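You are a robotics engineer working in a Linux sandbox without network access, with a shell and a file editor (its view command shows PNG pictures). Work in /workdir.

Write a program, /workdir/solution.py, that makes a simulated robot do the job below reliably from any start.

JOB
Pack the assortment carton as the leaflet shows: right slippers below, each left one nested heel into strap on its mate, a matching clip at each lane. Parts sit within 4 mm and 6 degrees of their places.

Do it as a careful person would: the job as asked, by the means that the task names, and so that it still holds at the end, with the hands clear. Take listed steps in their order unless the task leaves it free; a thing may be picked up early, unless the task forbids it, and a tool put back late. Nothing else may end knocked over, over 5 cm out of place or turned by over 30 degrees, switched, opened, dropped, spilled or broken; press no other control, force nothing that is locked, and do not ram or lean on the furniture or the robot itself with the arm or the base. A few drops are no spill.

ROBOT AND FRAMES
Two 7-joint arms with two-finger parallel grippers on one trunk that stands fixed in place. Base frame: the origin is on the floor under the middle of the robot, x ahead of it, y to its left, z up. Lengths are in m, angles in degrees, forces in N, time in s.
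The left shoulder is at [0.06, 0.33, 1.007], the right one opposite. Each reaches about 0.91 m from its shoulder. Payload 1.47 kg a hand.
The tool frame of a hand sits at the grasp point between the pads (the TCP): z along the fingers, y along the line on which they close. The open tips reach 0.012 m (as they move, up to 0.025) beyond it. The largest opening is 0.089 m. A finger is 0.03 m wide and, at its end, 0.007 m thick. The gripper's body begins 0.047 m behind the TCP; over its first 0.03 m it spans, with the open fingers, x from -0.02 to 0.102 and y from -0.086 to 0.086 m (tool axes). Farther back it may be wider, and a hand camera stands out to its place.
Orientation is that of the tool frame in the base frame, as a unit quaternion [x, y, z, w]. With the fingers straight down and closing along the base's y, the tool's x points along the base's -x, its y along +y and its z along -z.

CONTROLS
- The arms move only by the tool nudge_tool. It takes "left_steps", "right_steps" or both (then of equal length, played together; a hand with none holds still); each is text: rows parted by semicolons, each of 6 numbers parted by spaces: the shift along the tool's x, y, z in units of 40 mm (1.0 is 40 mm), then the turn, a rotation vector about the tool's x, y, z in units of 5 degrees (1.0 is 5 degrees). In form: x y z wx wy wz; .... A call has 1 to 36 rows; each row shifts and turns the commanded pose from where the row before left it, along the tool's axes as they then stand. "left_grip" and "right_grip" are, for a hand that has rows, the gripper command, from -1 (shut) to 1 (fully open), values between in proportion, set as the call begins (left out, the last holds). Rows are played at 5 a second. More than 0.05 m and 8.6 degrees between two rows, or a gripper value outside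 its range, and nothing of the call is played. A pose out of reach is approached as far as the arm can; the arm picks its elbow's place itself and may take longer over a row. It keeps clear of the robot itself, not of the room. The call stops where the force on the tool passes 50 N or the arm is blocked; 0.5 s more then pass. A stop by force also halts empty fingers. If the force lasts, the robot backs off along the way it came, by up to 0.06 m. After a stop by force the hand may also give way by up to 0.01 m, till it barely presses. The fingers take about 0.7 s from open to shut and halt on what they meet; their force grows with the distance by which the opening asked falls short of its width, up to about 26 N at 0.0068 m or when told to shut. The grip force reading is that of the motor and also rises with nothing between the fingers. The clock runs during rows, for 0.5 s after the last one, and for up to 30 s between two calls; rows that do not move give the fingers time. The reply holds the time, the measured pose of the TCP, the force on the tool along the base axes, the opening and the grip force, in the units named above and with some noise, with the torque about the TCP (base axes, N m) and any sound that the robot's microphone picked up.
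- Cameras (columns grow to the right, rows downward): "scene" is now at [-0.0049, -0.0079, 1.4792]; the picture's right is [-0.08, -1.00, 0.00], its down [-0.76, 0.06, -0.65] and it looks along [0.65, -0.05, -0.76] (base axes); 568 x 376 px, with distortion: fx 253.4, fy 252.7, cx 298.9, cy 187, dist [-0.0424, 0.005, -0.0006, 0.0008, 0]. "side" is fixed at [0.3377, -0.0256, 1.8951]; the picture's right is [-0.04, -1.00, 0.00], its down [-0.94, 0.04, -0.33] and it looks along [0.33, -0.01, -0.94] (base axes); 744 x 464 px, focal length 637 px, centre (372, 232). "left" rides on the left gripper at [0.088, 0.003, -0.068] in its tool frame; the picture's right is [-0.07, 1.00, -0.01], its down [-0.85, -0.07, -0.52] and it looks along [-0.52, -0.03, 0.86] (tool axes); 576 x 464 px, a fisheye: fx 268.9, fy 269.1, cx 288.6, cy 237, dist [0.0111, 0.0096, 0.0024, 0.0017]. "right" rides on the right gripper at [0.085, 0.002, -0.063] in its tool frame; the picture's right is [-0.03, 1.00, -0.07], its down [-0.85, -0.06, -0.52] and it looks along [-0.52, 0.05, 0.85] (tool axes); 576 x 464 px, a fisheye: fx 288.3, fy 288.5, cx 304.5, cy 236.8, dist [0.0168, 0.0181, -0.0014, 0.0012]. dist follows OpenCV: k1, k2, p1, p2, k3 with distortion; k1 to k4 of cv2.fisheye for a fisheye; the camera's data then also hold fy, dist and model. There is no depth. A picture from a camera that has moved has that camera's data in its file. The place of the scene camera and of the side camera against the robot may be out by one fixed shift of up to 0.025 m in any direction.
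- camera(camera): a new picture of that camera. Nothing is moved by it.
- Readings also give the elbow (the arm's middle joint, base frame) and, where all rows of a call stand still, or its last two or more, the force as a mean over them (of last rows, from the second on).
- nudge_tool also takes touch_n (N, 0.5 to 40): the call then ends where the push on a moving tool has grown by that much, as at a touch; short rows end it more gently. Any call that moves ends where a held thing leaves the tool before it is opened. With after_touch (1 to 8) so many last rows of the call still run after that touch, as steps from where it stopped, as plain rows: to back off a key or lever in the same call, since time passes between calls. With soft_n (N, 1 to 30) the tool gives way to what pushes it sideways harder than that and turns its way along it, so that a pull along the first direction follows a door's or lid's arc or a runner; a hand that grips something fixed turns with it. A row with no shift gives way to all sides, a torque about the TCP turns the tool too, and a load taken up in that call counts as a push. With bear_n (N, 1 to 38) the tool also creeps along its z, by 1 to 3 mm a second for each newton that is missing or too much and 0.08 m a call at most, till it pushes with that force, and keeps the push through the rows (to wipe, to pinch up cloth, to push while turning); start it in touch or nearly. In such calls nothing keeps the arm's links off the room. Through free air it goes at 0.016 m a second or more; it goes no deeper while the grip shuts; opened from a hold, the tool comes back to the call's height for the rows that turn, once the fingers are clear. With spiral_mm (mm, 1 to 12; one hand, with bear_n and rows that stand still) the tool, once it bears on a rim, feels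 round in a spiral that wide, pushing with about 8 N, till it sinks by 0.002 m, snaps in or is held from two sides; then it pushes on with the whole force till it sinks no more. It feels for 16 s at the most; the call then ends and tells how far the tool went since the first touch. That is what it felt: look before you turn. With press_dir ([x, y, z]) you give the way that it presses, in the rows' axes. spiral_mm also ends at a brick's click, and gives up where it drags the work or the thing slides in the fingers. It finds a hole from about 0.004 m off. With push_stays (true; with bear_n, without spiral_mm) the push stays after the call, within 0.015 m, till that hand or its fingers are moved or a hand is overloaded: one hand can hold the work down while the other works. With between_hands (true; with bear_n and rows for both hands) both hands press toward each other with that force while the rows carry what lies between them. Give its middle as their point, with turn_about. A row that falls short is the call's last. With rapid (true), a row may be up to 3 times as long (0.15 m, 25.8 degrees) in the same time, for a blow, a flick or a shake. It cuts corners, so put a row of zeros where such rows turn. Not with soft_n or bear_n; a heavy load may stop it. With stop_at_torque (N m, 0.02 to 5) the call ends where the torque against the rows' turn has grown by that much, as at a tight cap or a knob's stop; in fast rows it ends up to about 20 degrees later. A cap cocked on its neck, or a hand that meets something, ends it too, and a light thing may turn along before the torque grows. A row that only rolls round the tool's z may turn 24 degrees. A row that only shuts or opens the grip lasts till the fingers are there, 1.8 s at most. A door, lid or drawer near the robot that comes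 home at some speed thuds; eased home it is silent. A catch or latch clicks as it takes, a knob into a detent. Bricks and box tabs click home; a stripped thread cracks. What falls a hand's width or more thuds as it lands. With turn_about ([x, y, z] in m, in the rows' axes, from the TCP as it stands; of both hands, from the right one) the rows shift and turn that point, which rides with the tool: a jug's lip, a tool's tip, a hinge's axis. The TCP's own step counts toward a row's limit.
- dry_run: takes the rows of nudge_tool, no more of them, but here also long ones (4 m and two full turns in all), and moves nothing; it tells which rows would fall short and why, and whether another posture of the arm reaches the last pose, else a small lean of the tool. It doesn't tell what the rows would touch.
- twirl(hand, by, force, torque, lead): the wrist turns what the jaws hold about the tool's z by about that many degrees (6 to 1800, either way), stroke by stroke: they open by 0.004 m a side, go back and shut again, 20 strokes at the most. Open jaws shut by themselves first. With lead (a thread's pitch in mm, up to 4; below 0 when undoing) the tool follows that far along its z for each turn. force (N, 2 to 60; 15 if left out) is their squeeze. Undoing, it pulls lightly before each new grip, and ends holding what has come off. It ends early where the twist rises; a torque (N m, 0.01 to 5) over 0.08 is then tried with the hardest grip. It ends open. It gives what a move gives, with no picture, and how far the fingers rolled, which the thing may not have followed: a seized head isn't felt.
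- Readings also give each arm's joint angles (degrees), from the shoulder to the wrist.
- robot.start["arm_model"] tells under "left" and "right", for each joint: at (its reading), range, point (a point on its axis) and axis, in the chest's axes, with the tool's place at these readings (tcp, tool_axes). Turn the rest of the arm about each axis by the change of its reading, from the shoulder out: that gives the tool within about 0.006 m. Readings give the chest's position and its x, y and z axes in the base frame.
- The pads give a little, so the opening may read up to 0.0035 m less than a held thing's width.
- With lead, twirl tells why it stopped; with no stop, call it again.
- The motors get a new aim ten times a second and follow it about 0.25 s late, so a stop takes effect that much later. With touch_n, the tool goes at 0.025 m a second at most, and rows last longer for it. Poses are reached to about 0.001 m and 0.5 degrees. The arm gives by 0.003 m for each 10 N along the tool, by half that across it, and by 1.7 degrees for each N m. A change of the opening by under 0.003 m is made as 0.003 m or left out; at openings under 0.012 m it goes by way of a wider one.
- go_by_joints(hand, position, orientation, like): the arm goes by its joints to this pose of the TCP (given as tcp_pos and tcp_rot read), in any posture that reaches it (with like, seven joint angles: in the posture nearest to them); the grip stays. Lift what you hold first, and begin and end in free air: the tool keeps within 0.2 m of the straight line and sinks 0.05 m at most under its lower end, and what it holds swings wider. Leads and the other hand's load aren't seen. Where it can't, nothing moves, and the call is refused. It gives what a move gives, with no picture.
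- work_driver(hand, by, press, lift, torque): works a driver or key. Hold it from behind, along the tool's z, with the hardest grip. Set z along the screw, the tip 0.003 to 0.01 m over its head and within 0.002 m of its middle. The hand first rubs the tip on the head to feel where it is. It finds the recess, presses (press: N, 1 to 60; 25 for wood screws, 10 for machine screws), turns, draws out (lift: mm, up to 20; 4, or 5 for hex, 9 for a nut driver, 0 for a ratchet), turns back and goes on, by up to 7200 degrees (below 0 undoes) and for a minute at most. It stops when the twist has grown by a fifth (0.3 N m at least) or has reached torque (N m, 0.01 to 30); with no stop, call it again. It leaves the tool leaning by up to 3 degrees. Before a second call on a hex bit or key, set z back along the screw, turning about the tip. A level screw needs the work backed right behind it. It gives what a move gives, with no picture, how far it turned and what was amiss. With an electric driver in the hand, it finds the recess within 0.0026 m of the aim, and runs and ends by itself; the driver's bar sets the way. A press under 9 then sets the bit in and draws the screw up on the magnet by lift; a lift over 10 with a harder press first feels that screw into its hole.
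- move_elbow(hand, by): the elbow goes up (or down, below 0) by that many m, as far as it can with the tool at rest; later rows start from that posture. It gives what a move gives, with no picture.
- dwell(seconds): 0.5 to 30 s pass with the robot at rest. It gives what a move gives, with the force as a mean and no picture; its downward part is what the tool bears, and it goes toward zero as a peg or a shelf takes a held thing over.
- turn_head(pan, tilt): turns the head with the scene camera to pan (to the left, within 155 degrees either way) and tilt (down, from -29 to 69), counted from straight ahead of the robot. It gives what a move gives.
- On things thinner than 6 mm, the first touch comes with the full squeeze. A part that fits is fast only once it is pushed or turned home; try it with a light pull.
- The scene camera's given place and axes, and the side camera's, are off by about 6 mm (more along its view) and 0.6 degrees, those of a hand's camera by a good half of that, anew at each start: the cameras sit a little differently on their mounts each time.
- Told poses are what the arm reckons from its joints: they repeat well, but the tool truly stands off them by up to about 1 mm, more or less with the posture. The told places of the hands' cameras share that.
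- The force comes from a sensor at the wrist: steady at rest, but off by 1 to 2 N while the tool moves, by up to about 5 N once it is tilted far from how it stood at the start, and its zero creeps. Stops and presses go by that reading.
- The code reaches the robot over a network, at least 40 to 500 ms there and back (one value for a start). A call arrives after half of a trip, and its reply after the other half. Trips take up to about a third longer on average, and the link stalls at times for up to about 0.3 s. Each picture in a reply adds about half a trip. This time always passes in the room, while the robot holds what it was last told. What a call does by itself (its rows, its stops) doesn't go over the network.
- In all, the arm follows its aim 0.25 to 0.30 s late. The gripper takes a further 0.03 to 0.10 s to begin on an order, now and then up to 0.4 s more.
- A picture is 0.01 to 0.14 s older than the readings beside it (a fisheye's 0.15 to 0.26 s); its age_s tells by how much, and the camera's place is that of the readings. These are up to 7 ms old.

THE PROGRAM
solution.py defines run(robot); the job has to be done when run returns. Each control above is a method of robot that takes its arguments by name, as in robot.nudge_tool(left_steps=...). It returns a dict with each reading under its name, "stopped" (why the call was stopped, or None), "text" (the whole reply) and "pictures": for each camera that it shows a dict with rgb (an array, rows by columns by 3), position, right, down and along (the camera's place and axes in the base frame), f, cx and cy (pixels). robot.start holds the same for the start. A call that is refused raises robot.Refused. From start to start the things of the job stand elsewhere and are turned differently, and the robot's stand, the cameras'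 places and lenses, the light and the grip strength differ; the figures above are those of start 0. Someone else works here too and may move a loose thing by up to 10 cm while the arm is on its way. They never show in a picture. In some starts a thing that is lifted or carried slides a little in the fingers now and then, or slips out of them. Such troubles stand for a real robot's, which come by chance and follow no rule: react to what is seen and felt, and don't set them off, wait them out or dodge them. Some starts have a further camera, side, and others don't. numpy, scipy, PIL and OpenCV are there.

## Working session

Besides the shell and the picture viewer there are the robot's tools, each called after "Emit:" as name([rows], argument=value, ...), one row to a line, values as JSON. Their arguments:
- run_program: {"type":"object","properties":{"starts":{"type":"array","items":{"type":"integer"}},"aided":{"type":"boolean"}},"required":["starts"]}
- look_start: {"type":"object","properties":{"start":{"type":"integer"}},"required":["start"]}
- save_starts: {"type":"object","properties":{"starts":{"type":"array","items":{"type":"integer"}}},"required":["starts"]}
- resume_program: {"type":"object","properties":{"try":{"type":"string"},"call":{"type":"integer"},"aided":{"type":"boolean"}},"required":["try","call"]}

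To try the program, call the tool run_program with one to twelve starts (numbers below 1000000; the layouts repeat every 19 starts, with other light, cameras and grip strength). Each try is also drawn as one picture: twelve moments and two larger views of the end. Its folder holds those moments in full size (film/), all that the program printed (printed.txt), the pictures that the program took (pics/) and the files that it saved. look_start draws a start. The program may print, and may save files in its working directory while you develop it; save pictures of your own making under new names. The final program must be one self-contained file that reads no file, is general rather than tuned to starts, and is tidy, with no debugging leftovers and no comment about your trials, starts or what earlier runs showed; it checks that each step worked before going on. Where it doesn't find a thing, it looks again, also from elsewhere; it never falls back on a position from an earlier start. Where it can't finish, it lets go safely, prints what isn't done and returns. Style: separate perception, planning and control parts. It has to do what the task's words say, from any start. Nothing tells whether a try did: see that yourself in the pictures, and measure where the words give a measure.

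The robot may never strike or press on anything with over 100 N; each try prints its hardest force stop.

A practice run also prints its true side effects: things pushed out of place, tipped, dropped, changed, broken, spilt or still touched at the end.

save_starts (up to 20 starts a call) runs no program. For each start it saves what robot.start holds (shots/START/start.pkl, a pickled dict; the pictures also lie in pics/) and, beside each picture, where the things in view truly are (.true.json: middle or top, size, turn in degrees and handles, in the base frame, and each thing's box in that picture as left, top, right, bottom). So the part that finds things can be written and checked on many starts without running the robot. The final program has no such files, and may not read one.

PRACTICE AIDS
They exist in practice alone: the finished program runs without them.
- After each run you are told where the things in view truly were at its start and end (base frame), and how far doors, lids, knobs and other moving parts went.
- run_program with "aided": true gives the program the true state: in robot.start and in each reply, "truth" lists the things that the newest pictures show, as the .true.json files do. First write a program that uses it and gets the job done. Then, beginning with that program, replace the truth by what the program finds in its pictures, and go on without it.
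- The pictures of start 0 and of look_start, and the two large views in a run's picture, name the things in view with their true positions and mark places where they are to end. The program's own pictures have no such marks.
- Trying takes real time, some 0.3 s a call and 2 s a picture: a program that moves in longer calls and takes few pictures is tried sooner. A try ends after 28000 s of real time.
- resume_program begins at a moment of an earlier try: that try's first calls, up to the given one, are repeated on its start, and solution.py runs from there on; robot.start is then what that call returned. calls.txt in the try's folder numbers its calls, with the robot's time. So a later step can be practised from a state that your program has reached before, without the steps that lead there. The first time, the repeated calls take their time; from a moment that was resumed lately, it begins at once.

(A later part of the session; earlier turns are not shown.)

```bash
cd /workdir && cat src/60_arm.py; sed -n 1,300p src/70_job.py
```

```text
# ======================================================================================================
# Control
# ======================================================================================================


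class Arm:
    """One arm with its gripper and its camera."""

    def __init__(self, robot, side):
        self.robot, self.side = robot, side
        self.sign = 1 if side == 'left' else -1
        self.reach = Reach(self.sign)
        self.rest = Pose((560, 520 * self.sign, 990), hand_rotation(20 * self.sign))
        self.mount_error, self.cast = Pose(), np.zeros(2)
        self.load = self.held = self.grasp = self.taken_at = None  # `held` is the load's pose in the hand's frame
        self.wait(0.5)
        self.mount = self.pose.inverse @ self._picture().told

    def _call(self, control, **arguments):
        """Works one of the robot's controls and takes its readings. Returns why it stopped short, or None."""
        try:
            reply = control(**arguments)
        except self.robot.Refused as refusal:
            raise Trouble(f'the robot refused a move: {refusal}') from refusal

        def reading(name):
            return np.array(reply[f'{self.side}_{name}'], float)
        self.pose = Pose(1000 * reading('tcp_pos'), Rotation.from_quat(reading('tcp_rot')).as_matrix())
        self.opening, self.squeeze = 1000 * float(reading('grip_width')), float(reading('grasp_force'))
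        self.joints = reading('joint angles')
        self.force = reading('contact_force'); heard(self, reply)  #dev
        return reply['stopped'] or ('it fell short' if 'out of reach' in reply['text'] else None)

    def _picture(self):
        return View(self.robot.camera(camera=self.side)['pictures'][self.side], self.pose, self.opening)

    def wait(self, seconds):
        self._call(self.robot.dwell, seconds=seconds)

    def look(self):
        view = self._picture()
        view.hand, view.cast = view.told @ self.mount.inverse, self.cast
        keep(self, view)  #dev
        return view.corrected(self.mount_error)

    @property
    def wound_up(self):
        return abs(self.joints[2]) > 50 or abs(self.joints[4]) > 80 or self.joints[5] < 0

    def viewpoint(self, target, distance, heading, lean):
        """The pose that aims the camera at the target; the hand leans out or in as far as the reach demands."""
        for extra in sorted(range(-39, 40, 3), key=abs):
            R = hand_rotation(heading, vec(*lean) + extra * self.reach.outward(target)[:2])
            pose = Pose(target - R @ self.mount((0, -0.1 * distance, distance)), R)
            if self.reach.slack(pose) > 15 and not self.reach.cramped(pose):
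                break
        return self.reach.nearest(pose)

    def _path(self, poses, step, swing):
        """Poses along straight lines. The camera side never swings through the wrist's dead zone at the back."""
        path = []
        for start, end in zip((self.pose,) + poses, poses):
            h0, h1 = (self.reach.azimuth(pose.p) + self.reach.twist(pose) for pose in (start, end))
            l0, l1 = (heading_and_lean(pose.R)[1] for pose in (start, end))
            count = int(np.ceil(max(np.linalg.norm(end.p - start.p) / step,
                                    (abs(h1 - h0) + np.linalg.norm(l1 - l0)) / swing, 1)))
            path += [Pose(start.p + t * (end.p - start.p), hand_rotation(h0 + t * (h1 - h0), l0 + t * (l1 - l0)))
                     for t in np.arange(1, count + 1) / count]
        return path

    def _play(self, path, grip=None, **options):
        """Plays the path. Returns why the robot stopped short, or None."""
        if grip is not None:
            options[f'{self.side}_grip'] = float(np.clip(2 * grip / WIDE - 1, -1, 1))
        while path:
            rows, start = [], self.pose
            for before, after in zip([start] + path, path[:36]):
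                change = before.inverse @ after
                spin = Rotation.from_matrix(change.R).as_rotvec(degrees=True)
                rows.append(' '.join('%.5f' % value for value in np.r_[change.p / 40, spin / 5]))
            stopped = self._call(self.robot.nudge_tool, **{f'{self.side}_steps': '; '.join(rows)}, **options)
            slid = stopped and 'left the tool' in stopped
            if slid or self.load and not self.holds(self.grasp):
                self.wait(0.5)
            if self.load:
                self.load.pose = (self.pose if slid or self.holds(self.grasp) else start) @ self.held
                if not self.holds(self.grasp):
                    self.load = None
                    raise Trouble('the part has slipped out of the fingers')
            if not stopped:
                path = path[36:]
            elif slid:
                gaps = [np.linalg.norm(pose.p - self.pose.p) + 3 * angle_of(pose.R.T @ self.pose.R) for pose in path]
                ahead = min(np.argmin(gaps[:36]) + 1, len(path) - 1)
                path = self._path((path[ahead],), 25, 7) + path[ahead + 1:]
            else:
                return stopped
        return None

    def go(self, *poses, step=35, swing=7, settle=0, grip=None):
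        """Moves through free air."""
        path = self._path(poses, step, swing)
        stopped = self._play(path + path[-1:] * settle, grip)
        if stopped or np.linalg.norm(self.pose.p - poses[-1].p) > (4 if settle else 6): note('MISS', stopped, poses[-1].inverse(self.pose.p), self.joints.round())  #dev
        if stopped:
            raise Trouble(f'the {self.side} hand did not get where it was sent')

    def feel(self, pose, force, step=4):
        """Moves toward the pose until the hand meets this force twice at one spot. Returns how far it stayed short."""
        short = np.inf
        for _ in range(4):
            stopped = self._play(self._path((pose,), step, 3), touch_n=force)
            before, short = short, np.linalg.norm(pose.p - self.pose.p)
            if not stopped or before - short < 1.5:
                break
        if stopped or _ or short > 1.8: note('  felt', pose.inverse(self.pose.p), rv(pose.R.T @ self.pose.R), _, bool(stopped))  #dev
        return short

    def grip(self, opening):
        """Opens or shuts the fingers until they are there or squeeze something."""
        for _ in range(3):
            self._play([self.pose] * 5, opening)
            if abs(self.opening - opening) < 3.5 or self.opening > opening and self.squeeze > 5:
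                break

    def holds(self, grasp):
        return 0.4 * grasp.width < self.opening < grasp.width + 3 and self.squeeze > 1.2

    def fly(self, pose, height, grip=None):
        """Goes to the pose, crossing the table no lower than the height, or higher if the load hangs far down."""
        way = [pose]
        if self.load:
            droop = max(step.p[2] - self.load.moved(step @ self.held).lowest
                        for step in [self.pose] + self._path((pose,), 100, 10))
            height += max(0, droop - 65)
        if np.linalg.norm((pose.p - self.pose.p)[:2]) > 12 or angle_of(pose.R.T @ self.pose.R) > 8:
            way = [self.reach.nearest(end.shifted(Z * (height - end.p[2])))
                   for end in (self.pose, pose) if end.p[2] < height - 1] + way
        self.go(*way, step=25 if self.load else 40, settle=3, grip=grip)

    def unwind(self):
        """Goes to the rest pose in a plain posture, with the wrist far from its limits."""
        self._call(self.robot.go_by_joints, hand=self.side, position=(self.rest.p / 1000).tolist(),
                   orientation=Rotation.from_matrix(self.rest.R).as_quat().tolist(),
                   like=[20 * self.sign, 15, 0, 100, 0, 65, 0])
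        self.wait(0.5)
        note('unwound', self.rest.inverse(self.pose.p), self.joints.round())  #dev


class Packer:
    """Does the job, one part after the other, looking before and after each move."""

    def __init__(self, robot):
        self.arms = [Arm(robot, 'right'), Arm(robot, 'left')]
        self.places = packing_list()
        self.bench = None
        self.tries, self.mishaps, self.touch_ups = (collections.Counter() for _ in range(3))
        self.due = []  # the places of the steps that have been begun

    # ---- getting about

    @property
    def cruise(self):
        """A height of the TCP at which an upright load clears the carton."""
        return self.bench.table + 155 if self.bench else 930

    def fly(self, arm, pose, grip=None):
        for other in self.arms:
            if other is not arm and not other.load:
                self.park(other)
        arm.fly(pose, self.cruise, grip)

    def park(self, arm):
        if np.linalg.norm(arm.pose.p - arm.rest.p) > 20:
            arm.fly(arm.rest, self.cruise)

    def rise(self, arm, by, **options):
        arm.go(arm.reach.nearest(arm.pose.shifted(Z * by)), **options)

    def nearest_arm(self, point):
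        return min(self.arms, key=lambda arm: np.linalg.norm(point - arm.reach.shoulder))

    # ---- looking

    def look_at(self, arm, target, distance, heading, lean):
        """Looks from the distance, or from farther off if the hand needs the room."""
        for farther in range(0, 150, 15):
            pose = arm.viewpoint(target, distance + farther, heading, lean)
            if not (self.bench and self.bench.leaflet) or clearance(self.bench, pose, WIDE) > 25:
                break
        self.fly(arm, pose, WIDE)
        return arm.look()

    def look_round(self, target, distance, sides, slant):
        """Views of the target from these bearings, each slanting off the vertical."""
        arm, views = self.nearest_arm(target), []
        azimuth = arm.reach.azimuth(target)
        for side in sorted(wrap(vec(*sides) - azimuth)):
            heading = azimuth + np.clip(side, -90, 90)
            lean = 31 * toward(heading) - slant * toward(azimuth + side)
            views.append(self.look_at(arm, target, distance, heading, lean[:2]))
        return views

    def circle(self, arm, target):
        """Views of the target with the hand turned and leaning in many ways."""
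        return [self.look_at(arm, target, distance, heading - 15 * arm.sign, (ahead, aside * arm.sign))
                for heading, ahead, aside, distance in ((80, 15, 0, 290), (40, 25, -20, 260), (0, 50, 0, 280),
                                                        (0, 31, 0, 320), (-40, 25, 15, 260), (-80, 15, 0, 290))]

    def calibrate(self):
        """Finds the carton, and by it how each hand's camera sits on its mount and how it tints the pictures."""
        aims, found = [vec(700, y, 800) for y in (-30, 120, -180)], []
        for arm in self.arms:
            for aim in aims:
                views = self.circle(arm, aim)
                carton, mount_error = find_carton(views)
                note('found', carton.pose.p, '%.2f %.4f %.2f' % (carton.pose.yaw, carton.scale, carton.match))  #dev
                if carton.match > 0.55:
                    break
            else:
                raise Trouble('the carton was not found')
            found.append((carton, [view.corrected(mount_error) for view in views]))
            aims.insert(0, carton.at(0, 0, CARTON_SIZE[2]))
        *point, yaw, scale = np.mean([np.r_[carton.pose.p, carton.pose.yaw, carton.scale] for carton, _ in found], 0)
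        self.bench = Bench(Thing(CARTON, Pose(point, yaw=yaw), scale))
        for arm, (_, views) in zip(self.arms, found):
            carton, views = fit(self.bench.carton, views, MOUNT_ONLY, reaches=(3, 2, 2))
            arm.mount_error = views[0].told.inverse @ views[0].pose
            arm.cast = np.median(tints_of(carton, views, carton.boxes()), 0)

    def read_leaflet(self):
        views = []
        for arm, y, distance in itertools.product(self.arms, (-100, 50, -220), (290, 350)):
            target = self.bench.carton.at(225, y + distance - 320, 85)
            views.append(self.look_at(arm, target, distance, 0, (55, 0)))
            if self.bench.take_leaflet(views):
                return
        raise Trouble('the leaflet could not be read')

    def survey(self, area, attempt=0):
        """Finds the parts on one side of the carton. Each further attempt looks from elsewhere."""
        arm, middle = self.arms[area > 0], self.bench.carton.pose.p
        dx, dy = ((0, 0), (-50, 50), (50, -40), (0, 110))[attempt % 4]
        views = [self.look_at(arm, middle + (x + dx, area * (y + dy), 0), 310, 0, (lean, 0))
                 for x, y, lean in ((90, 260, 31), (90, 420, 31), (-80, 420, 22), (-80, 260, 22))]
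        low, high = sorted((middle[1] + area * 120, middle[1] + area * 620))
        self.bench.take_stock(views, area, (middle[0] - 240, low), (middle[0] + 320, high))
        note('survey', area, *['\n    %s %.2f %s %s' % (name(p), p.match, p.pose.p.round(), versus(p, *views)) for p in self.bench.parts if self.bench.area_of(p) == area])  #dev

    def search(self, guess, bearing_offset):
        """Looks for a missing part round the guessed place, and then closely at whatever resembles it."""
        bench = self.bench
        guess = guess.moved(guess.pose.shifted(Z * min(0, bench.table + 66 - guess.middle[2])))
        views = self.look_round(np.r_[guess.middle[:2], bench.table + 20], 290, vec(0, 120, 240) + bearing_offset, 20)
        for likely in distinct(bench.candidates(guess, views), 3, 50, 180):
            sides = likely.pose.yaw + vec(0, 90, 180, 270)
            closer = self.look_round(likely.middle, 150 + 0.3 * guess.shape.size.max(), sides, 30)
            if any(bench.confirm(thing, closer) for thing in distinct(bench.candidates(likely, closer), 3)):
                return True
        return False

    def recover(self, part, attempt):
        """Searches for a missing part where it was last known to be, and from there on over the whole table."""
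        grid = [part.moved(Pose(self.bench.carton.at(x, y, 0))) for x in (-95, 95) for y in range(-475, 476, 190)]
        grid.sort(key=lambda guess: np.linalg.norm(guess.middle - part.middle))
        return any(self.search(guess, 40 * attempt) for guess in [part] + grid)

    def look_into_carton(self, arm, x, y, aside=0):
        views = [self.look_at(arm, self.bench.carton.at(x, y, 40), distance, self.bench.carton.pose.yaw, lean)
                 for distance, lean in ((220, (11, aside * arm.sign)), (235, (37, -aside * arm.sign)))]
        self.bench.track_carton(views, 3)
        return views

    def follow(self, part, views, radius=3):
        if not self.bench.track(part, views, radius):
            raise Trouble('the part is not where it should be')

    # ---- taking and letting go

    def take(self, arm, part, grasp):
        """Closes the fingers on the part, after a last look at it."""
        def before_part(by):
            hand = part.pose @ grasp.local
            return arm.reach.nearest(hand.shifted(way_out(hand) * by))
        for _ in range(3):
            expected = part.pose.p
            self.fly(arm, before_part(110), WIDE)
            self.follow(part, [arm.look()])
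            if np.linalg.norm(part.pose.p - expected) < 8:
                break
        hand = part.pose @ grasp.local
        if arm.reach.slack(hand) < 2:
            raise Trouble('the part is out of reach')
        arm.go(before_part(65), grip=grasp.entry, settle=3)
        if arm.feel(hand, 4) > 3.5:
            self.bench.blocked.append(hand)
            raise Trouble('the fingers met something on their way down')
        if grasp.shut:
            arm.grip(grasp.width)
        arm.grip(grasp.shut)
        note('grip', 'w%.1f/%.0f' % (arm.opening, arm.squeeze), arm.joints.round(), 'twist %.0f slack %.0f' % (arm.reach.twist(hand), arm.reach.slack(hand)))  #dev
        if not arm.holds(grasp):
            self.bench.blocked.append(hand)
            arm.grip(grasp.entry)
            raise Trouble('the fingers did not find the part')
        lag = arm.pose.inverse(hand.p) * (1, 0, 1)
        arm.load, arm.held, arm.grasp, arm.taken_at = part, grasp.local.inverse.shifted(lag), grasp, hand

    def check_load(self, arm):
        """Looks at the carton below the load and, if the load is a slipper, at how it has sagged or slid."""
        view, load = arm.look(), arm.load
        load.pose = view.hand @ arm.held
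        note('load', name(load), 'w%.1f/%.0f' % (arm.opening, arm.squeeze), 'assumed', versus(load, view), 'own t%.0f' % load.pose.tilt)  #dev
        if load.shape in SLIPPERS:
            found = fit_held(load, view, arm.grasp.width)
            note(' seen m%.2f' % found.match, (found.middle - load.middle) @ load.pose.R, rv(load.pose.R.T @ found.pose.R), versus(found, view), 'own t%.0f' % found.pose.tilt)  #dev
            if found.match > SEEN:
                load.pose, arm.held = found.pose, view.hand.inverse @ found.pose
        self.bench.track_carton([view])

    def hover(self, arm, goal, height):
        """Lifts the load and brings it over its goal, with its origin at this height above the table."""
        self.rise(arm, 70, step=12)
        hand = self.bench.carton.pose @ goal.shifted(Z * (height - goal.p[2])) @ arm.held.inverse
        self.fly(arm, arm.reach.nearest(hand))
        self.check_load(arm)

    def bring(self, arm, pose, force, step=4):
        """Feels the load's way to the pose. Returns how far it stayed short."""
        return arm.feel(arm.reach.eased(pose @ arm.held.inverse), force, step)

    def release(self, arm, pose, opening=None):
        """Lets go of the load, which should then rest at the pose."""
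        arm.load.pose, arm.load = pose, None
        if arm.grasp.shut:
            arm.grip(arm.grasp.width - 3)
        arm.grip(opening or arm.grasp.entry)

    def withdraw(self, arm, by=65):
        """Takes the open fingers up and off a part, along their pads."""
        arm.go(arm.reach.nearest(arm.pose.shifted(way_out(arm.pose) * by)), step=12)

    def lower(self, arm, pose):
        """Lowers the load until it is at the pose or rests on something not far above it."""
        self.bring(arm, pose.shifted(Z * (arm.load.pose.p[2] - pose.p[2] - 8)), 4)
        if self.bring(arm, pose, 4) > (10 if arm.load.shape in SLIPPERS else 35):
            raise Trouble('the part met something on its way down')

    def put_back(self, arm):
        """Returns the load to where it was taken."""
        self.fly(arm, arm.reach.nearest(arm.taken_at.shifted(Z * 75)))
        arm.feel(arm.taken_at, 5)
        self.release(arm, arm.taken_at @ arm.grasp.local.inverse)
        self.withdraw(arm)

    def shift(self, arm, place, goal):
        """Slides the load a little way over what it rests on, or presses it home."""
        pose, soft = self.bench.carton.pose @ goal, arm.load.shape in SLIPPERS
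        self.bring(arm, pose.shifted(Z * (2 if soft else 0)), 6 if soft else 25, 3)
        self.bring(arm, pose.shifted(Z * (1 if soft else -6)), 4 if soft else 35, 2)
        self.release(arm, pose)
        self.withdraw(arm)

    def lay_aside(self, arm, place, goal):
        """Lays the load on the table. As it may topple there, it has to be found anew."""
        part, pose = arm.load, self.bench.carton.pose @ goal
        self.hover(arm, goal, goal.p[2] + 60)
        self.bring(arm, pose, 3)
        self.release(arm, pose)
        self.withdraw(arm)
        self.bench.mislay(part)

    def rake(self, arm, part, press, goal):
        """Draws the part along under the shut fingers. As it may lag behind, it has to be found anew."""
        hand, way = part.pose @ press.local, (self.bench.carton.pose @ goal).p - part.pose.p
        self.fly(arm, arm.reach.nearest(hand.shifted(Z * 70)), 0)
        if arm.feel(hand.shifted(-Z * 12), 4) < 20:
            arm.feel(arm.pose.shifted(way - Z), 15)
        self.rise(arm, 70)
        self.bench.mislay(part)

    def unnest(self, arm, place, goal):
        """Draws a left slipper out from under its mate's strap and lays it aside."""
        self.bring(arm, arm.load.pose @ Pose((0, 14, 2)), 4)
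        self.lay_aside(arm, place, goal)

    def hand_over(self, arm, goal, onward):
        """Holds the load out, and lets go of it once the other hand has it."""
        self.hover(arm, goal, goal.p[2])
        self.take(onward.arm, arm.load, onward.grasp)
        onward.arm.taken_at = self.bench.carton.pose @ onward.goal @ onward.grasp.local
        self.release(arm, arm.load.pose)
        self.withdraw(arm)
        self.park(arm)

    # ---- the leaflet's steps

    def put_end_piece(self, arm, place, goal):
        """It is as long as the carton is wide, so it goes in askew and is turned square in a loose grip."""
        bench = self.bench
        self.hover(arm, goal, 90)
        self.lower(arm, bench.carton.pose @ goal)
        square = bench.carton.pose @ Pose(goal.p, yaw=place.yaw)
        self.release(arm, square, arm.opening + 4.5)
        arm.feel(square @ arm.grasp.local, 8)
        arm.grip(0)
        arm.grip(arm.grasp.entry)
        self.withdraw(arm)

    def pull_end_piece(self, arm, part, place):
        """Pulls it to the near wall between open fingers, low down so that it stays upright."""
        bench, frame = self.bench, self.bench.carton.pose
        floor, half = FLOOR * bench.scale, END_PIECE_SIZE[1] * bench.scale / 2

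        def pulling(x):
            return frame @ at_tips(vec(x + half + 15, 0, floor + 3), hand_rotation(0), 70)
        start = pulling(frame.inverse(part.pose.p)[0] + 8)
        self.fly(arm, arm.reach.nearest(start.shifted(Z * 85)), 70)
        if arm.feel(start, 4) < 4:
            arm.feel(pulling(place.point[0] * bench.scale - 3), 5)
            part.pose = place.pose(bench)
        arm.go(arm.pose.shifted(frame.R @ X * 8))
        self.rise(arm, 80)

    def push_end_piece(self, arm, part, place):
        """Pushes it to the far wall, low down: most of the way between open fingers, the rest with shut ones."""
        bench, frame = self.bench, self.bench.carton.pose
        floor, half = FLOOR * bench.scale, END_PIECE_SIZE[1] * bench.scale / 2
        now, end = frame.inverse(part.pose.p)[0], place.point[0] * bench.scale

        def pushing(x, lean, opening=0):
            """The upper edge of the lower fingertip, or of both shut tips, touches the piece."""
            edge = vec(x - half, 0, floor + 1.5 + (7 if opening else 14) * sin(lean))
            tips = edge + vec(cos(lean), 0, sin(lean)) * (opening / 2 if opening else -7)
            return frame @ at_tips(tips, hand_rotation(-90 * arm.sign, (lean, 0)), opening)
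        lean = next((a for a in range(15, 45, 2) if arm.reach.covers(pushing(end + 4, a))), 45)
        cage = 2 * half * cos(lean) + END_PIECE_SIZE[2] * sin(lean) + 7
        if now < end - 50:
            start = pushing(now - 4, 0 if arm.reach.covers(pushing(now, 0, cage).shifted(Z * 75)) else 10, cage)
            self.fly(arm, start.shifted(Z * 75), cage)
            if arm.feel(start, 4) > 3:
                raise Trouble('the fingers met something on their way down')
            arm.feel(pushing(now + 15, lean, cage), 5)
            now = end + 2 * half - (cage + 13) * cos(lean) - 3
            arm.feel(pushing(now, lean, cage), 5)
            part.pose = place.pose(bench, ((now - end) / bench.scale, 0, 0))
            arm.go(arm.pose @ Pose(-Z * 55), step=10)
```

```bash
cd /workdir && sed -n 301,620p src/70_job.py
```

```text
            arm.grip(0)
        else:
            self.fly(arm, pushing(now - 6, lean) @ Pose(-Z * 100), 0)
        arm.feel(pushing(now - 6, lean) @ Pose(-Z * 45), 4)
        if arm.feel(pushing(now - 6, lean), 4) < 3:
            arm.feel(pushing(end + 3, lean), 5)
            part.pose = place.pose(bench)
        arm.go(arm.pose @ Pose(-Z * 30), step=10)
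        self.rise(arm, 80)

    def put_divider(self, arm, place, goal):
        bench = self.bench
        self.hover(arm, goal, 85)
        for along in (0, 3, -3, 6, -6, 10, -10):
            pose = bench.carton.pose @ goal.shifted(X * along)
            self.bring(arm, pose.shifted(Z * (75 if along == 0 else 62)), 6)
            if self.bring(arm, pose, 7, 3) < 33:
                break
        else:
            raise Trouble('the divider did not go into its grooves')
        self.bring(arm, pose.shifted(-Z * 4), 15, 2)
        self.release(arm, bench.carton.pose @ goal)
        self.withdraw(arm, 50)

    def put_slipper(self, arm, place, goal):
        self.hover(arm, goal, 88)
        self.lower(arm, self.bench.carton.pose @ goal)
        self.release(arm, self.bench.carton.pose @ toe_up(goal, -goal.tilt))
        self.withdraw(arm)

    def push_slipper(self, arm, part, place):
        """Pushes a right slipper along its lane by its strap's rear edge, steering it with two fingers by sight."""
        bench, edge = self.bench, vec(-0.7, STRAP_REAR * self.bench.scale, 29)

        def pushing(lean):
            behind = (15 - (44 * bench.scale - edge[2]) * sin(lean)) / cos(lean)
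            return at_tips(edge - Y * behind, hand_rotation(90, (0, lean)), 14)
        run_up = part.pose @ Pose(-Y * 12)
        contact = next((pushing(lean) for lean in range(20, 40, 2)
                        if all(arm.reach.covers(pose @ pushing(lean)) for pose in (run_up, place.pose(bench)))),
                       pushing(40))
        self.fly(arm, arm.reach.nearest((run_up @ contact).shifted(Z * 70)), 14)
        if arm.feel(run_up @ contact, 4) > 4:
            raise Trouble('the fingers met something on their way down')
        arm.feel(part.pose @ contact, 4)
        drift = Pose()
        for back in (32, 14, 4):
            if (place.point - bench.local(part.pose.p))[0] > back + 4:
                aim = part.pose = place.pose(bench, (-back, 0, 0))
                arm.feel(aim @ drift.inverse @ contact, 5)
                if bench.track(part, [arm.look()]):
                    drift = drift @ aim.inverse @ part.pose
                    drift = Pose(np.clip(drift.p, -2.5, 2.5) * (1, 1, 0), yaw=np.clip(drift.yaw, -6, 6))
                    note(' drift', (aim.inverse @ part.pose).p[:2], '%.1f' % (aim.inverse @ part.pose).yaw, drift.p[:2], '%.1f' % drift.yaw)  #dev
        part.pose = place.pose(bench)
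        arm.feel(part.pose @ drift.inverse @ contact, 5)
        arm.go(arm.pose.shifted(-12 * part.pose.R[:, 1]), step=6)
        self.rise(arm, 70)

    def pull_slipper(self, arm, part, place):
        """Pulls a right slipper back by its strap's front edge, so that it can be pushed anew."""
        bench = self.bench
        contact = at_tips(vec(0, STRAP_FRONT, 22) * bench.scale + (0, 15, 7.5), hand_rotation(90, (0, 30)), 20)
        room = 35 * bench.scale - 29.5 - (bench.local(part.pose.p) - place.point)[0]
        start = arm.reach.eased(part.pose @ Pose(Y * min(3, room)) @ contact)
        self.fly(arm, arm.reach.nearest((start @ Pose(-Z * 32)).shifted(Z * 40)), 20)
        arm.feel(start @ Pose(-Z * 32), 4)
        if arm.feel(start, 4) > 10:
            raise Trouble('the fingers met something on their way down')
        part.pose = place.pose(bench, (-48, 0, 0))
        arm.feel(place.pose(bench, (-50, 0, 0), -3) @ contact, 5)
        self.rise(arm, 70)

    def nest_slipper(self, arm, place, goal):
        """Heel down it passes behind its mate's strap and slides under it. Once it lies, a light pinch centres it."""
        def tipped(back, up, angle):
            return toe_up(place.pose(self.bench, (-back, 0, up)), angle)
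        self.hover(arm, goal.shifted(-X * 15), 88)
        self.bring(arm, tipped(15, 48, 10), 4)
        for step in ((15, 3, 10), (10, 0, 10), (0, 0, 4), (0, 0.5, 0.5)):
            if self.bring(arm, tipped(*step), 4, 3) > 4:
                self.bring(arm, tipped(20, 6, 10), 4)
                raise Trouble('the slipper met something on its way in')
        self.release(arm, place.pose(self.bench), arm.grasp.width + 5)
        arm.grip(arm.grasp.width - 2)
        arm.grip(arm.grasp.entry)
        self.withdraw(arm)

    def put_clip(self, arm, place, goal):
        bench = self.bench
        self.hover(arm, goal, 100)
        for across in (0, 1.5, -1.5, 3, -3):
            pose = bench.carton.pose @ goal.shifted(X * across)
            self.bring(arm, pose.shifted(Z * 30), 6)
            if self.bring(arm, pose.shifted(-Z * 4), 16, 2) < 16:
                break
        else:
            raise Trouble('the clip did not go over the wall')
        self.release(arm, bench.carton.pose @ goal)
        self.withdraw(arm, 50)

    # ---- the job

    def part_for(self, place):
        """The part for this place: the nearest that is in no other place. One that lies fallen on the table waits."""
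        bench = self.bench
        free = [part for part in bench.parts if place.takes(part)
                and not any(other.holds(bench, part, ROUGHLY) for other in self.places if other is not place)]
        return min(free, default=None,
                   key=lambda part: (part.pose.tilt > 15 and bench.area_of(part) != 0, place.error(bench, part)[0]))

    def cover_of(self, place):
        """The left slipper that lies over a right slipper's place, or None."""
        upper = [other for other in self.places if other.shape is LEFT_SLIPPER and other.lane == place.lane]
        covered = place.shape is RIGHT_SLIPPER and upper[0].filled(self.bench, ROUGHLY)
        return self.part_for(upper[0]) if covered else None

    def options(self, place, part):
        """Carries for the part, each with the way to end it, in the order of preference."""
        bench, arms = self.bench, self.arms
        put = {END_PIECE: self.put_end_piece, DIVIDER: self.put_divider, RIGHT_SLIPPER: self.put_slipper,
               LEFT_SLIPPER: self.nest_slipper, CLIP: self.put_clip}[part.shape]
        if not place.takes(part):
            yield righting_carry(bench, arms, part, -3), self.unnest
            return
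        if place.holds(bench, part, ROUGHLY) or part.shape is RIGHT_SLIPPER and in_line(bench, part, place):
            grasps = grasps_for(part, pitches=(13, 9, 5, 0))
            yield best_carry(bench, arms, part, grasps, seats(bench, part, place), 0, limit=90), self.shift
        yield direct_carry(bench, arms, part, place), put
        if part.shape in SLIPPERS:
            yield staging_carry(bench, arms, part, place), self.put_slipper
            if bench.area_of(part) and part.pose.tilt < 5:
                yield dragging_carry(bench, self.nearest_arm(part.pose.p), part), self.shift
        elif part.shape.lit:
            yield handover_carry(bench, arms, part, place), put
        yield righting_carry(bench, arms, part, 0), self.lay_aside
        yield raking_carry(bench, arms, part), None
        yield righting_carry(bench, arms, part, -3), self.lay_aside

    def carry(self, place, part):
        """Carries the part to its place or a stage toward it. Returns the arm that had it last."""
        bench = self.bench
        carry, put = next((option for option in self.options(place, part) if option[0]), (None, None))
        if not carry:
            bench.blocked.clear()
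            raise Trouble('no hand can take the part')
        note('carry', carry.arm.side, put.__name__ if put else 'rake', 'HANDOVER' * bool(carry.onward), 'lean %.0f' % carry.grasp.lean, 'w%.0f gcost %.0f cost %.0f' % (carry.grasp.width, carry.grasp.cost, carry.cost), carry.goal.p.round(), round(carry.goal.yaw), 't%.0f' % carry.goal.tilt)  #dev
        if not put:
            self.rake(carry.arm, part, carry.grasp, carry.goal)
            return carry.arm
        self.take(carry.arm, part, carry.grasp)
        if carry.onward:
            self.hand_over(carry.arm, carry.goal, carry.onward)
            carry = carry.onward
        try:
            put(carry.arm, place, carry.goal)
        finally:
            if carry.arm.load:
                bench.blocked.append(bench.carton.pose @ carry.goal @ carry.grasp.local)
        return carry.arm

    def advance(self, place, part):
        """Does the next thing that brings the part to its place, and looks at the outcome."""
        bench = self.bench
        arm = self.nearest_arm(place.pose(bench).p)
        self.touch_ups[place] += place.holds(bench, part, ROUGHLY)
        if wants_pull(bench, part, place):
            self.pull_slipper(arm, part, place)
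        elif not wants_push(bench, part, place):
            arm = self.carry(place, part)
        elif part.shape is END_PIECE:
            (self.push_end_piece if place.point[0] > 0 else self.pull_end_piece)(arm, part, place)
        else:
            self.push_slipper(arm, part, place)
        if part in bench.parts and not bench.area_of(part):
            self.check(arm, place, part)

    def check(self, arm, place, part):
        """Looks at a part in the carton, and at its mate, which it may have moved."""
        bench = self.bench
        x, y, _ = bench.local(part.pose.p)
        views = self.look_into_carton(arm, 0.5 * x, y)
        for mate in bench.parts:
            if {mate.shape, part.shape} == set(SLIPPERS) and mate.lane == part.lane and not bench.area_of(mate):
                bench.track(part, views, 5)
                bench.track(mate, views, 5)
                note('mate', bench.local(mate.pose.p) - place.point * (-1, 1, 1), '%.1f' % wrap(mate.pose.yaw - place.pose(bench).yaw, 180))  #dev
        self.follow(part, views, 5)
        note('at', bench.local(part.pose.p) - place.point, '%.1f' % wrap(part.pose.yaw - place.pose(bench).yaw, part.shape.period))  #dev

    def inspect(self):
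        """Looks over everything in the carton. What is not seen where it should be counts as missing."""
        bench = self.bench
        for arm in self.arms:
            views = self.look_into_carton(arm, -30, arm.sign * LANE_PITCH, 12)
            for part in bench.parts[:]:
                if not bench.area_of(part) and arm.sign * bench.local(part.pose.p)[1] > -10 * arm.sign:
                    if part.shape.lit: note('present', name(part), '%.2f' % match_of(part, views, bench.boxes(part)))  #dev
                    unmoved = part.shape.lit and match_of(part, views, bench.boxes(part)) > 0.25
                    if not unmoved and not bench.track(part, views):
                        bench.mislay(part)

    def free_hands(self):
        """Gets both hands empty and up."""
        for arm in self.arms:
            for _ in range(3):
                try:
                    if arm.load:
                        self.put_back(arm)
                    elif arm.pose.p[2] < self.cruise - 30:
                        self.withdraw(arm)
                    break
                except Trouble:
                    note('TROUBLE again', __import__('sys').exc_info()[1])  #dev
                    continue

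    def look_for(self, place):
        """Searches for a part that has gone missing. If none has, but the place has no part, takes stock anew."""
        bench, attempt = self.bench, self.mishaps[place]
        if bench.missing:
            self.mishaps[place] += 3 * (not self.recover(bench.missing.pop(), attempt))
            return
        for area in (-1, 1):
            self.survey(area, self.tries[place])
        if not self.part_for(place):
            bench.missing.append(Thing(place.shape, place.pose(bench), bench.scale, lane=place.lane))

    def work_on(self, place):
        """Takes one step toward filling the place. After a mishap, the part has to be found anew."""
        for arm in self.arms:
            with contextlib.suppress(Trouble):
                if arm.wound_up:
                    self.park(arm)
                    arm.unwind()
        part = None if self.bench.missing else self.cover_of(place) or self.part_for(place)
        self.tries[place] += 1
        try:
            if part:
                self.advance(place, part)
            else:
                self.look_for(place)
        except Trouble:
            note('TROUBLE', __import__('sys').exc_info()[1])  #dev
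            self.mishaps[place] += 1
            self.free_hands()
            self.bench.mislay(part)

    def done(self, place):
        """Whether the place is filled. The more often it has been touched up, the less neatness will do."""
        tolerances = (NEATLY, WELL_ENOUGH, WELL_ENOUGH, AS_ASKED, AS_ASKED, AS_ASKED, ROUGHLY)
        if not place.filled(self.bench, tolerances[min(self.touch_ups[place], len(tolerances) - 1)]):
            return False
        self.touch_ups[place] = max(self.touch_ups[place], 1)
        return True

    def next_place(self):
        """A place of the first unfinished step. One that keeps failing gives way to the others of its step."""
        unfilled = [place for place in self.due if not self.done(place)]
        step = [place for place in unfilled if place.shape is unfilled[0].shape]
        place = min(step, key=lambda place: self.mishaps[place] // 5, default=None)
        if place and (self.tries[place] >= 36 or self.mishaps[place] >= 9):
            raise Trouble(f'the {place.name} could not be brought into its place')
        return place

    def do_step(self, shape):
        """Fills the places for one kind of part. After a mishap, and after the last step, all is looked over."""
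        self.due += [place for place in self.places if place.shape is shape]
        for _ in range(3):
            mishaps = sum(self.mishaps.values())
            while place := self.next_place():
                note('==', place.name); snapshot(self)  #dev
                self.work_on(place)
            if shape is CLIP or sum(self.mishaps.values()) > mishaps:
                note('== inspect'); snapshot(self)  #dev
                self.inspect()
            if not self.next_place():
                break

    def prepare(self):
        for arm in self.arms:
            arm.unwind()
        self.calibrate()
        self.read_leaflet()
        self.survey(-1)
        self.survey(1)

    def pack(self):
        for shape in dict.fromkeys(place.shape for place in self.places):
            self.do_step(shape)

    def leave(self):
        """Takes the hands clear of the work and tells what is not done."""
        self.free_hands()
        for arm in self.arms:
            with contextlib.suppress(Trouble):
                self.park(arm)
        undone = [place.name for place in self.places if not (self.bench and place.filled(self.bench, AS_ASKED))]
        print(f'Not in place: {", ".join(undone)}.' if undone else 'The carton is packed.')


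def run(robot):
    robot = Spy(robot)  #dev
    packer = Packer(robot)
    try:
        packer.prepare()
        packer.pack()
    except Trouble as trouble:
        print(f'Stopped: {trouble}.')
    packer.leave()
    verdict(packer)  #dev
```

```bash
cd /workdir && cat dev/sab.py && ./seg 027_start112 55 125 220
```

```text
# drops loads on purpose, to practise the recovery
RNG = None; CHANCE = {END_PIECE: .5, DIVIDER: .35, RIGHT_SLIPPER: .35, LEFT_SLIPPER: .35, CLIP: .4}
_hover, _go = Packer.hover, Arm.go
def hover(self, arm, goal, height):
    global RNG
    RNG = RNG or np.random.default_rng(int(abs(self.bench.carton.pose.p[1]) * 1e4) + STATE['n']); part = arm.load
    key = (name(part), sum(p.filled(self.bench, ROUGHLY) for p in self.places)); done = STATE.setdefault('dropped', set())
    arm.doom = RNG.random() if key not in done and RNG.random() < CHANCE.get(part.shape, 0) else None
    if arm.doom is not None: done.add(key)
    try: _hover(self, arm, goal, height)
    finally: arm.doom = None
def go(self, *poses, step=35, swing=7, settle=0, grip=None):
    if getattr(self, 'doom', None) is not None and self.load and (step != 12 or self.doom < .2):
        path = self._path(poses, step, swing); path += path[-1:] * settle
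        k = int(len(path) * (self.doom / .2 if step == 12 else (self.doom - .2) / .8)) + 1; self.doom = None
        self._play(path[:k]); note('SABOTAGE', name(self.load), self.load.middle.round())
        self._play((path[k:] + path[-1:] * 3)[:3], min(WIDE, self.grasp.width + 20))
    _go(self, *poses, step=step, swing=swing, settle=settle, grip=grip)
Packer.hover, Arm.go = hover, go
55|110 survey 1
left-pink 0.80 [842 274 734] T[0.1 -1.4 0.7] y0.1 t0
left-white 0.80 [729 259 734] T[-0.3 -1.5 0.7] y0.0 t0
right-green 0.76 [930 253 734] T[-0.3 -1.7 0.7] y0.7 t0
divider 0.74 [712 133 740] T[0.6 0.5 0 ] y0.2 t0
divider 0.73 [700 82 740] T[0.7 -0.1 0 ] y0.1 t0
right-blue 0.72 [608 267 734] T[0.4 -0.9 0.7] y0.0 t0
divider 0.69 [705 108 740] T[0.4 -0.3 0 ] y0.1 t0
55|110 == far end piece
55|110 carry right put_end_piece lean 0 w15 gcost 5 cost 27 [20 0 4] -65 t0
58|128 track piece 0.92 [0.3 -0.1 -0 ] t0 T[0.3 -0.4 0.8] y0.2 t0
61|135 grip w14.8/28 [14 43 -14 88 12 51 1] twist -8 slack 101
63|140 SABOTAGE piece [719 -147 865]
65|142 TROUBLE the part has slipped out of the fingers
65|142 == far end piece
71|153 cands piece
0.72 [29 -13 11] t90 T[0 1.4 -0.4] y-0.3 t90
0.72 [29 -13 11] t90 T[0.1 -1.4 0.3] y-0.3 t90
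0.40 [57 15 1] t24 T[6.3 -30.5 25.5] y-0.4 t90
80|186 cands piece
0.79 [29 -13 11] t90 T[0.1 1.4 -0.3] y-0.3 t90
0.61 [71 -73 12] t89X T[-73.4 0.9 -0.4] y-0.3 t90
0.34 [247 -205 28] t0 T[-171.6 -171.2 -4.2] y43.0 t0
80|186 votes -1.06 -1.06 -1.16 -1.47
80|186 confirm piece 0.79 [29 -13 12] [0 -1 -0] y-63 T[-0.2 -1.1 0.4] y-0.3 t90 None
80|186 == far end piece
80|186 carry left put_end_piece HANDOVER lean 15 w46 gcost 37 cost 66 [-112 93 130] 23 t45
83|216 track piece 0.84 [-0 0 0.3] t90 T[-0.2 -1.1 0 ] y-0.3 t90
86|224 grip w44.5/27 [19 58 14 67 -4 43 -34] twist -33 slack 48
89|232 load piece w44.5/27 assumed T[-0.6 3.9 0.6] y1.9 t45 own t45
90|234 TEXT right hand out of reach, approached as far as the arm can: row 6 (row 6: the arm would meet the other arm; short by 0.022 m and 2.0 degrees) [19 1 -10 115 -18 61 24]
90|234 MISS it fell short [-104 265.8 241.9] [19 1 -10 115 -18 61 24]
90|234 TROUBLE the right hand did not get where it was sent
93|247 felt [1.8 0.1 -1.6] [-0 0.4 -0.1] 0 False
95|251 == far end piece
102|268 cands piece
0.78 [29 -15 12] t90 T[-0.2 -1.1 -0.2] y-0.5 t90
0.75 [29 -15 11] t89 T[-0.2 1.3 0.2] y-0.5 t90
0.59 [69 -72 12] t89X T[-69.5 1.1 0.2] y-0.5 t90
110|301 cands piece
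0.78 [29 -15 12] t90 T[0.2 -1.1 -0.2] y-0.5 t90
0.60 [69 -72 12] t90X T[-69.4 0.7 0.2] y-0.5 t90
0.30 [241 -205 23] t0 T[168 168.9 0.7] y-137.2 t0
110|301 votes 1.12 1.07 1.22 1.55
110|301 confirm piece 0.78 [29 -15 12] [0 -1 -0] y-63 T[0.2 -1 -0.2] y-0.5 t90 None
110|301 == far end piece
110|301 carry left put_end_piece HANDOVER lean 15 w46 gcost 37 cost 66 [-113 92 130] 23 t45
113|334 track piece 0.84 [-0.1 0 0.5] t90 T[0.2 -1 -0.7] y-0.5 t90
116|341 grip w44.5/27 [20 59 14 67 -4 43 -34] twist -32 slack 47
119|349 load piece w44.5/27 assumed T[-0.2 -0.1 -0.4] y0.4 t45 own t45
120|351 TEXT right hand out of reach, approached as far as the arm can: row 6 (row 6: the arm would meet the other arm; short by 0.021 m and 2.0 degrees) [-8 1 17 115 -19 62 24]
120|351 MISS it fell short [-101.1 266.1 240 ] [-8 1 17 115 -19 62 24]
120|351 TROUBLE the right hand did not get where it was sent
125|368 == far end piece
```

```bash
cd /workdir && ./seg 027_start112 184 440 170 | grep -v "^0\.\|cands\|votes" | head -70
```

```text
184|589 TEXT right hand out of reach, approached as far as the arm can: row 6 (row 6: the arm would meet the other arm; short by 0.018 m and 2.0 degrees) [-3 1 13 115 -19
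184|589 MISS it fell short [-101.7 264.4 240.7] [-3 1 13 115 -19 62 25]
184|589 TROUBLE the right hand did not get where it was sent
188|604 felt [0.4 0.3 -3.8] [0.2 0.3 -0.2] 1 True
190|607 == near end piece
206|659 confirm piece 0.80 [28 -13 12] [0 -1 -0] y-63 T[-0.7 -1.1 -0.1] y-0.4 t90 None
206|659 == near end piece
206|659 carry left put_end_piece HANDOVER lean 15 w46 gcost 37 cost 59 [-113 92 130] 23 t45
209|690 track piece 0.84 [-0 0 0.2] t90 T[-0.7 -1.1 -0.4] y-0.5 t90
212|698 grip w44.5/28 [19 58 14 67 -5 43 -34] twist -32 slack 48
215|706 load piece w44.5/27 assumed T[-1.4 -1.1 0.1] y-0.2 t45 own t45
216|708 TEXT right hand out of reach, approached as far as the arm can: row 6 (row 6: the arm would meet the other arm; short by 0.022 m and 2.0 degrees) [-23 1 33 115 -1
216|708 MISS it fell short [-105.6 266 243.7] [-23 1 33 115 -19 62 25]
216|708 TROUBLE the right hand did not get where it was sent
221|725 == near end piece
237|777 confirm piece 0.77 [26 -13 12] [0 -1 -0] y-63 T[-0.3 -1 -0.5] y-0.2 t90 None
237|777 == near end piece
240|804 carry left put_end_piece HANDOVER lean 15 w46 gcost 37 cost 59 [-114 92 130] 23 t45
242|812 track piece 0.84 [0.2 0 0.2] t90 T[-0.5 -1 -0.7] y-0.2 t90
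245|820 grip w44.5/27 [19 58 15 67 -6 44 -34] twist -33 slack 49
248|828 load piece w44.5/27 assumed T[-0.4 -0.8 -0.3] y-0.1 t45 own t45
249|830 TEXT right hand out of reach, approached as far as the arm can: row 6 (row 6: the arm would meet the other arm; short by 0.023 m and 2.0 degrees) [-3 1 12 115 -19
249|830 MISS it fell short [-105.6 267.4 243.1] [-3 1 12 115 -19 62 25]
249|830 TROUBLE the right hand did not get where it was sent
254|847 == near end piece
269|897 confirm piece 0.77 [26 -13 12] [0 -1 -0] y-63 T[0.1 -1 0.2] y-0.2 t90 None
269|897 == near end piece
269|897 carry left put_end_piece HANDOVER lean 15 w46 gcost 37 cost 59 [-114 92 130] 23 t45
272|927 track piece 0.84 [0.1 0 0.2] t90 T[-0.1 -1 -0 ] y-0.2 t90
275|935 grip w44.5/27 [18 58 15 67 -6 43 -34] twist -33 slack 48
277|940 STOP r16 LEFT w0.0 [0.2 0 1.1] [42 46 -1 57 -19 87 22]
278|941 TROUBLE the part has slipped out of the fingers
278|941 == near end piece
293|993 confirm piece 0.76 [-23 60 47] [-0.2 -1 -0.1] y-23 T[-0.3 -0.4 0.1] y-0.0 t94 None
293|993 == near end piece
296|1022 carry left put_end_piece HANDOVER lean 16 w46 gcost 27 cost 57 [-114 92 130] 23 t45
298|1037 track piece 0.86 [-0.1 0 -0.1] t93 T[-0.2 -0.4 0.1] y-0.0 t94
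301|1045 grip w44.5/27 [32 34 -0 102 1 29 9] twist 10 slack 147
304|1051 load piece w44.5/28 assumed T[-0.4 -0.9 0.1] y0.1 t45 own t45
305|1054 STOP r13 the force on the tool passed its limit w77.5 [4.2 -1 1 ] [20 22 22 91 -41 86 46]
305|1054 TEXT stops so far: 1, the hardest at 55 N [20 22 22 91 -41 86 46]
305|1054 MISS r13 the force on the tool passed its limit at 55 N (the readings are from after the stop) (hand on the other arm); the commanded pose is now the measured on
305|1054 TROUBLE the right hand did not get where it was sent
306|1056 TEXT right hand out of reach, approached as far as the arm can: row 2 (row 2: the arm would meet the other arm; short by 0.014 m and 1.0 degrees) / stops so far:
306|1056 MISS it fell short [-121.5 -325.6 7.2] [-4 16 39 101 -40 79 45]
306|1056 TROUBLE again the right hand did not get where it was sent
307|1056 TEXT right hand out of reach, approached as far as the arm can: row 1 (row 1: the arm would meet the other arm; short by 0.037 m and 4.0 degrees) / stops so far:
307|1056 MISS it fell short [-120.9 -324.6 7.9] [-4 16 39 101 -40 79 45]
307|1056 TROUBLE again the right hand did not get where it was sent
308|1057 TEXT right hand out of reach, approached as far as the arm can: row 1 (row 1: the arm would meet the other arm; short by 0.039 m and 4.0 degrees) / stops so far:
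308|1057 MISS it fell short [-121 -324.7 7.9] [-4 16 39 101 -40 79 45]
308|1057 TROUBLE again the right hand did not get where it was sent
308|1057 == near end piece
309|1058 TEXT right hand out of reach, approached as far as the arm can: row 1 (row 1: the arm would meet the other arm; short by 0.039 m and 4.0 degrees) / stops so far:
309|1058 MISS it fell short [-121 -324.7 7.9] [-4 16 39 101 -40 79 45]
309|1058 TROUBLE the right hand did not get where it was sent
310|1059 TEXT right hand out of reach, approached as far as the arm can: row 1 (row 1: the arm would meet the other arm; short by 0.039 m and 4.0 degrees) / stops so far:
310|1059 MISS it fell short [-121 -324.7 7.9] [-4 16 39 101 -40 79 45]
310|1059 TROUBLE again the right hand did not get where it was sent
311|1060 TEXT right hand out of reach, approached as far as the arm can: row 1 (row 1: the arm would meet the other arm; short by 0.039 m and 4.0 degrees) / stops so far:
311|1060 MISS it fell short [-121 -324.7 7.9] [-4 16 39 101 -40 79 45]
311|1060 TROUBLE again the right hand did not get where it was sent
312|1061 TEXT right hand out of reach, approached as far as the arm can: row 1 (row 1: the arm would meet the other arm; short by 0.039 m and 4.0 degrees) / stops so far:
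312|1061 MISS it fell short [-121 -324.7 7.9] [-4 16 39 101 -40 79 45]
312|1061 TROUBLE again the right hand did not get where it was sent
312|1061 == far end piece
312|1061 carry right put_end_piece lean 0 w15 gcost 0 cost 22 [20 0 4] -65 t0
313|1063 TEXT stops so far: 1, the hardest at 55 N [-26 38 34 84 -22 65 14]
314|1063 track piece 0.92 [0.5 -0.4 -0 ] t0 T[0.4 0.1 0.7] y0.2 t0
315|1065 TEXT stops so far: 1, the hardest at 55 N [-25 41 32 86 -24 60 15]
```

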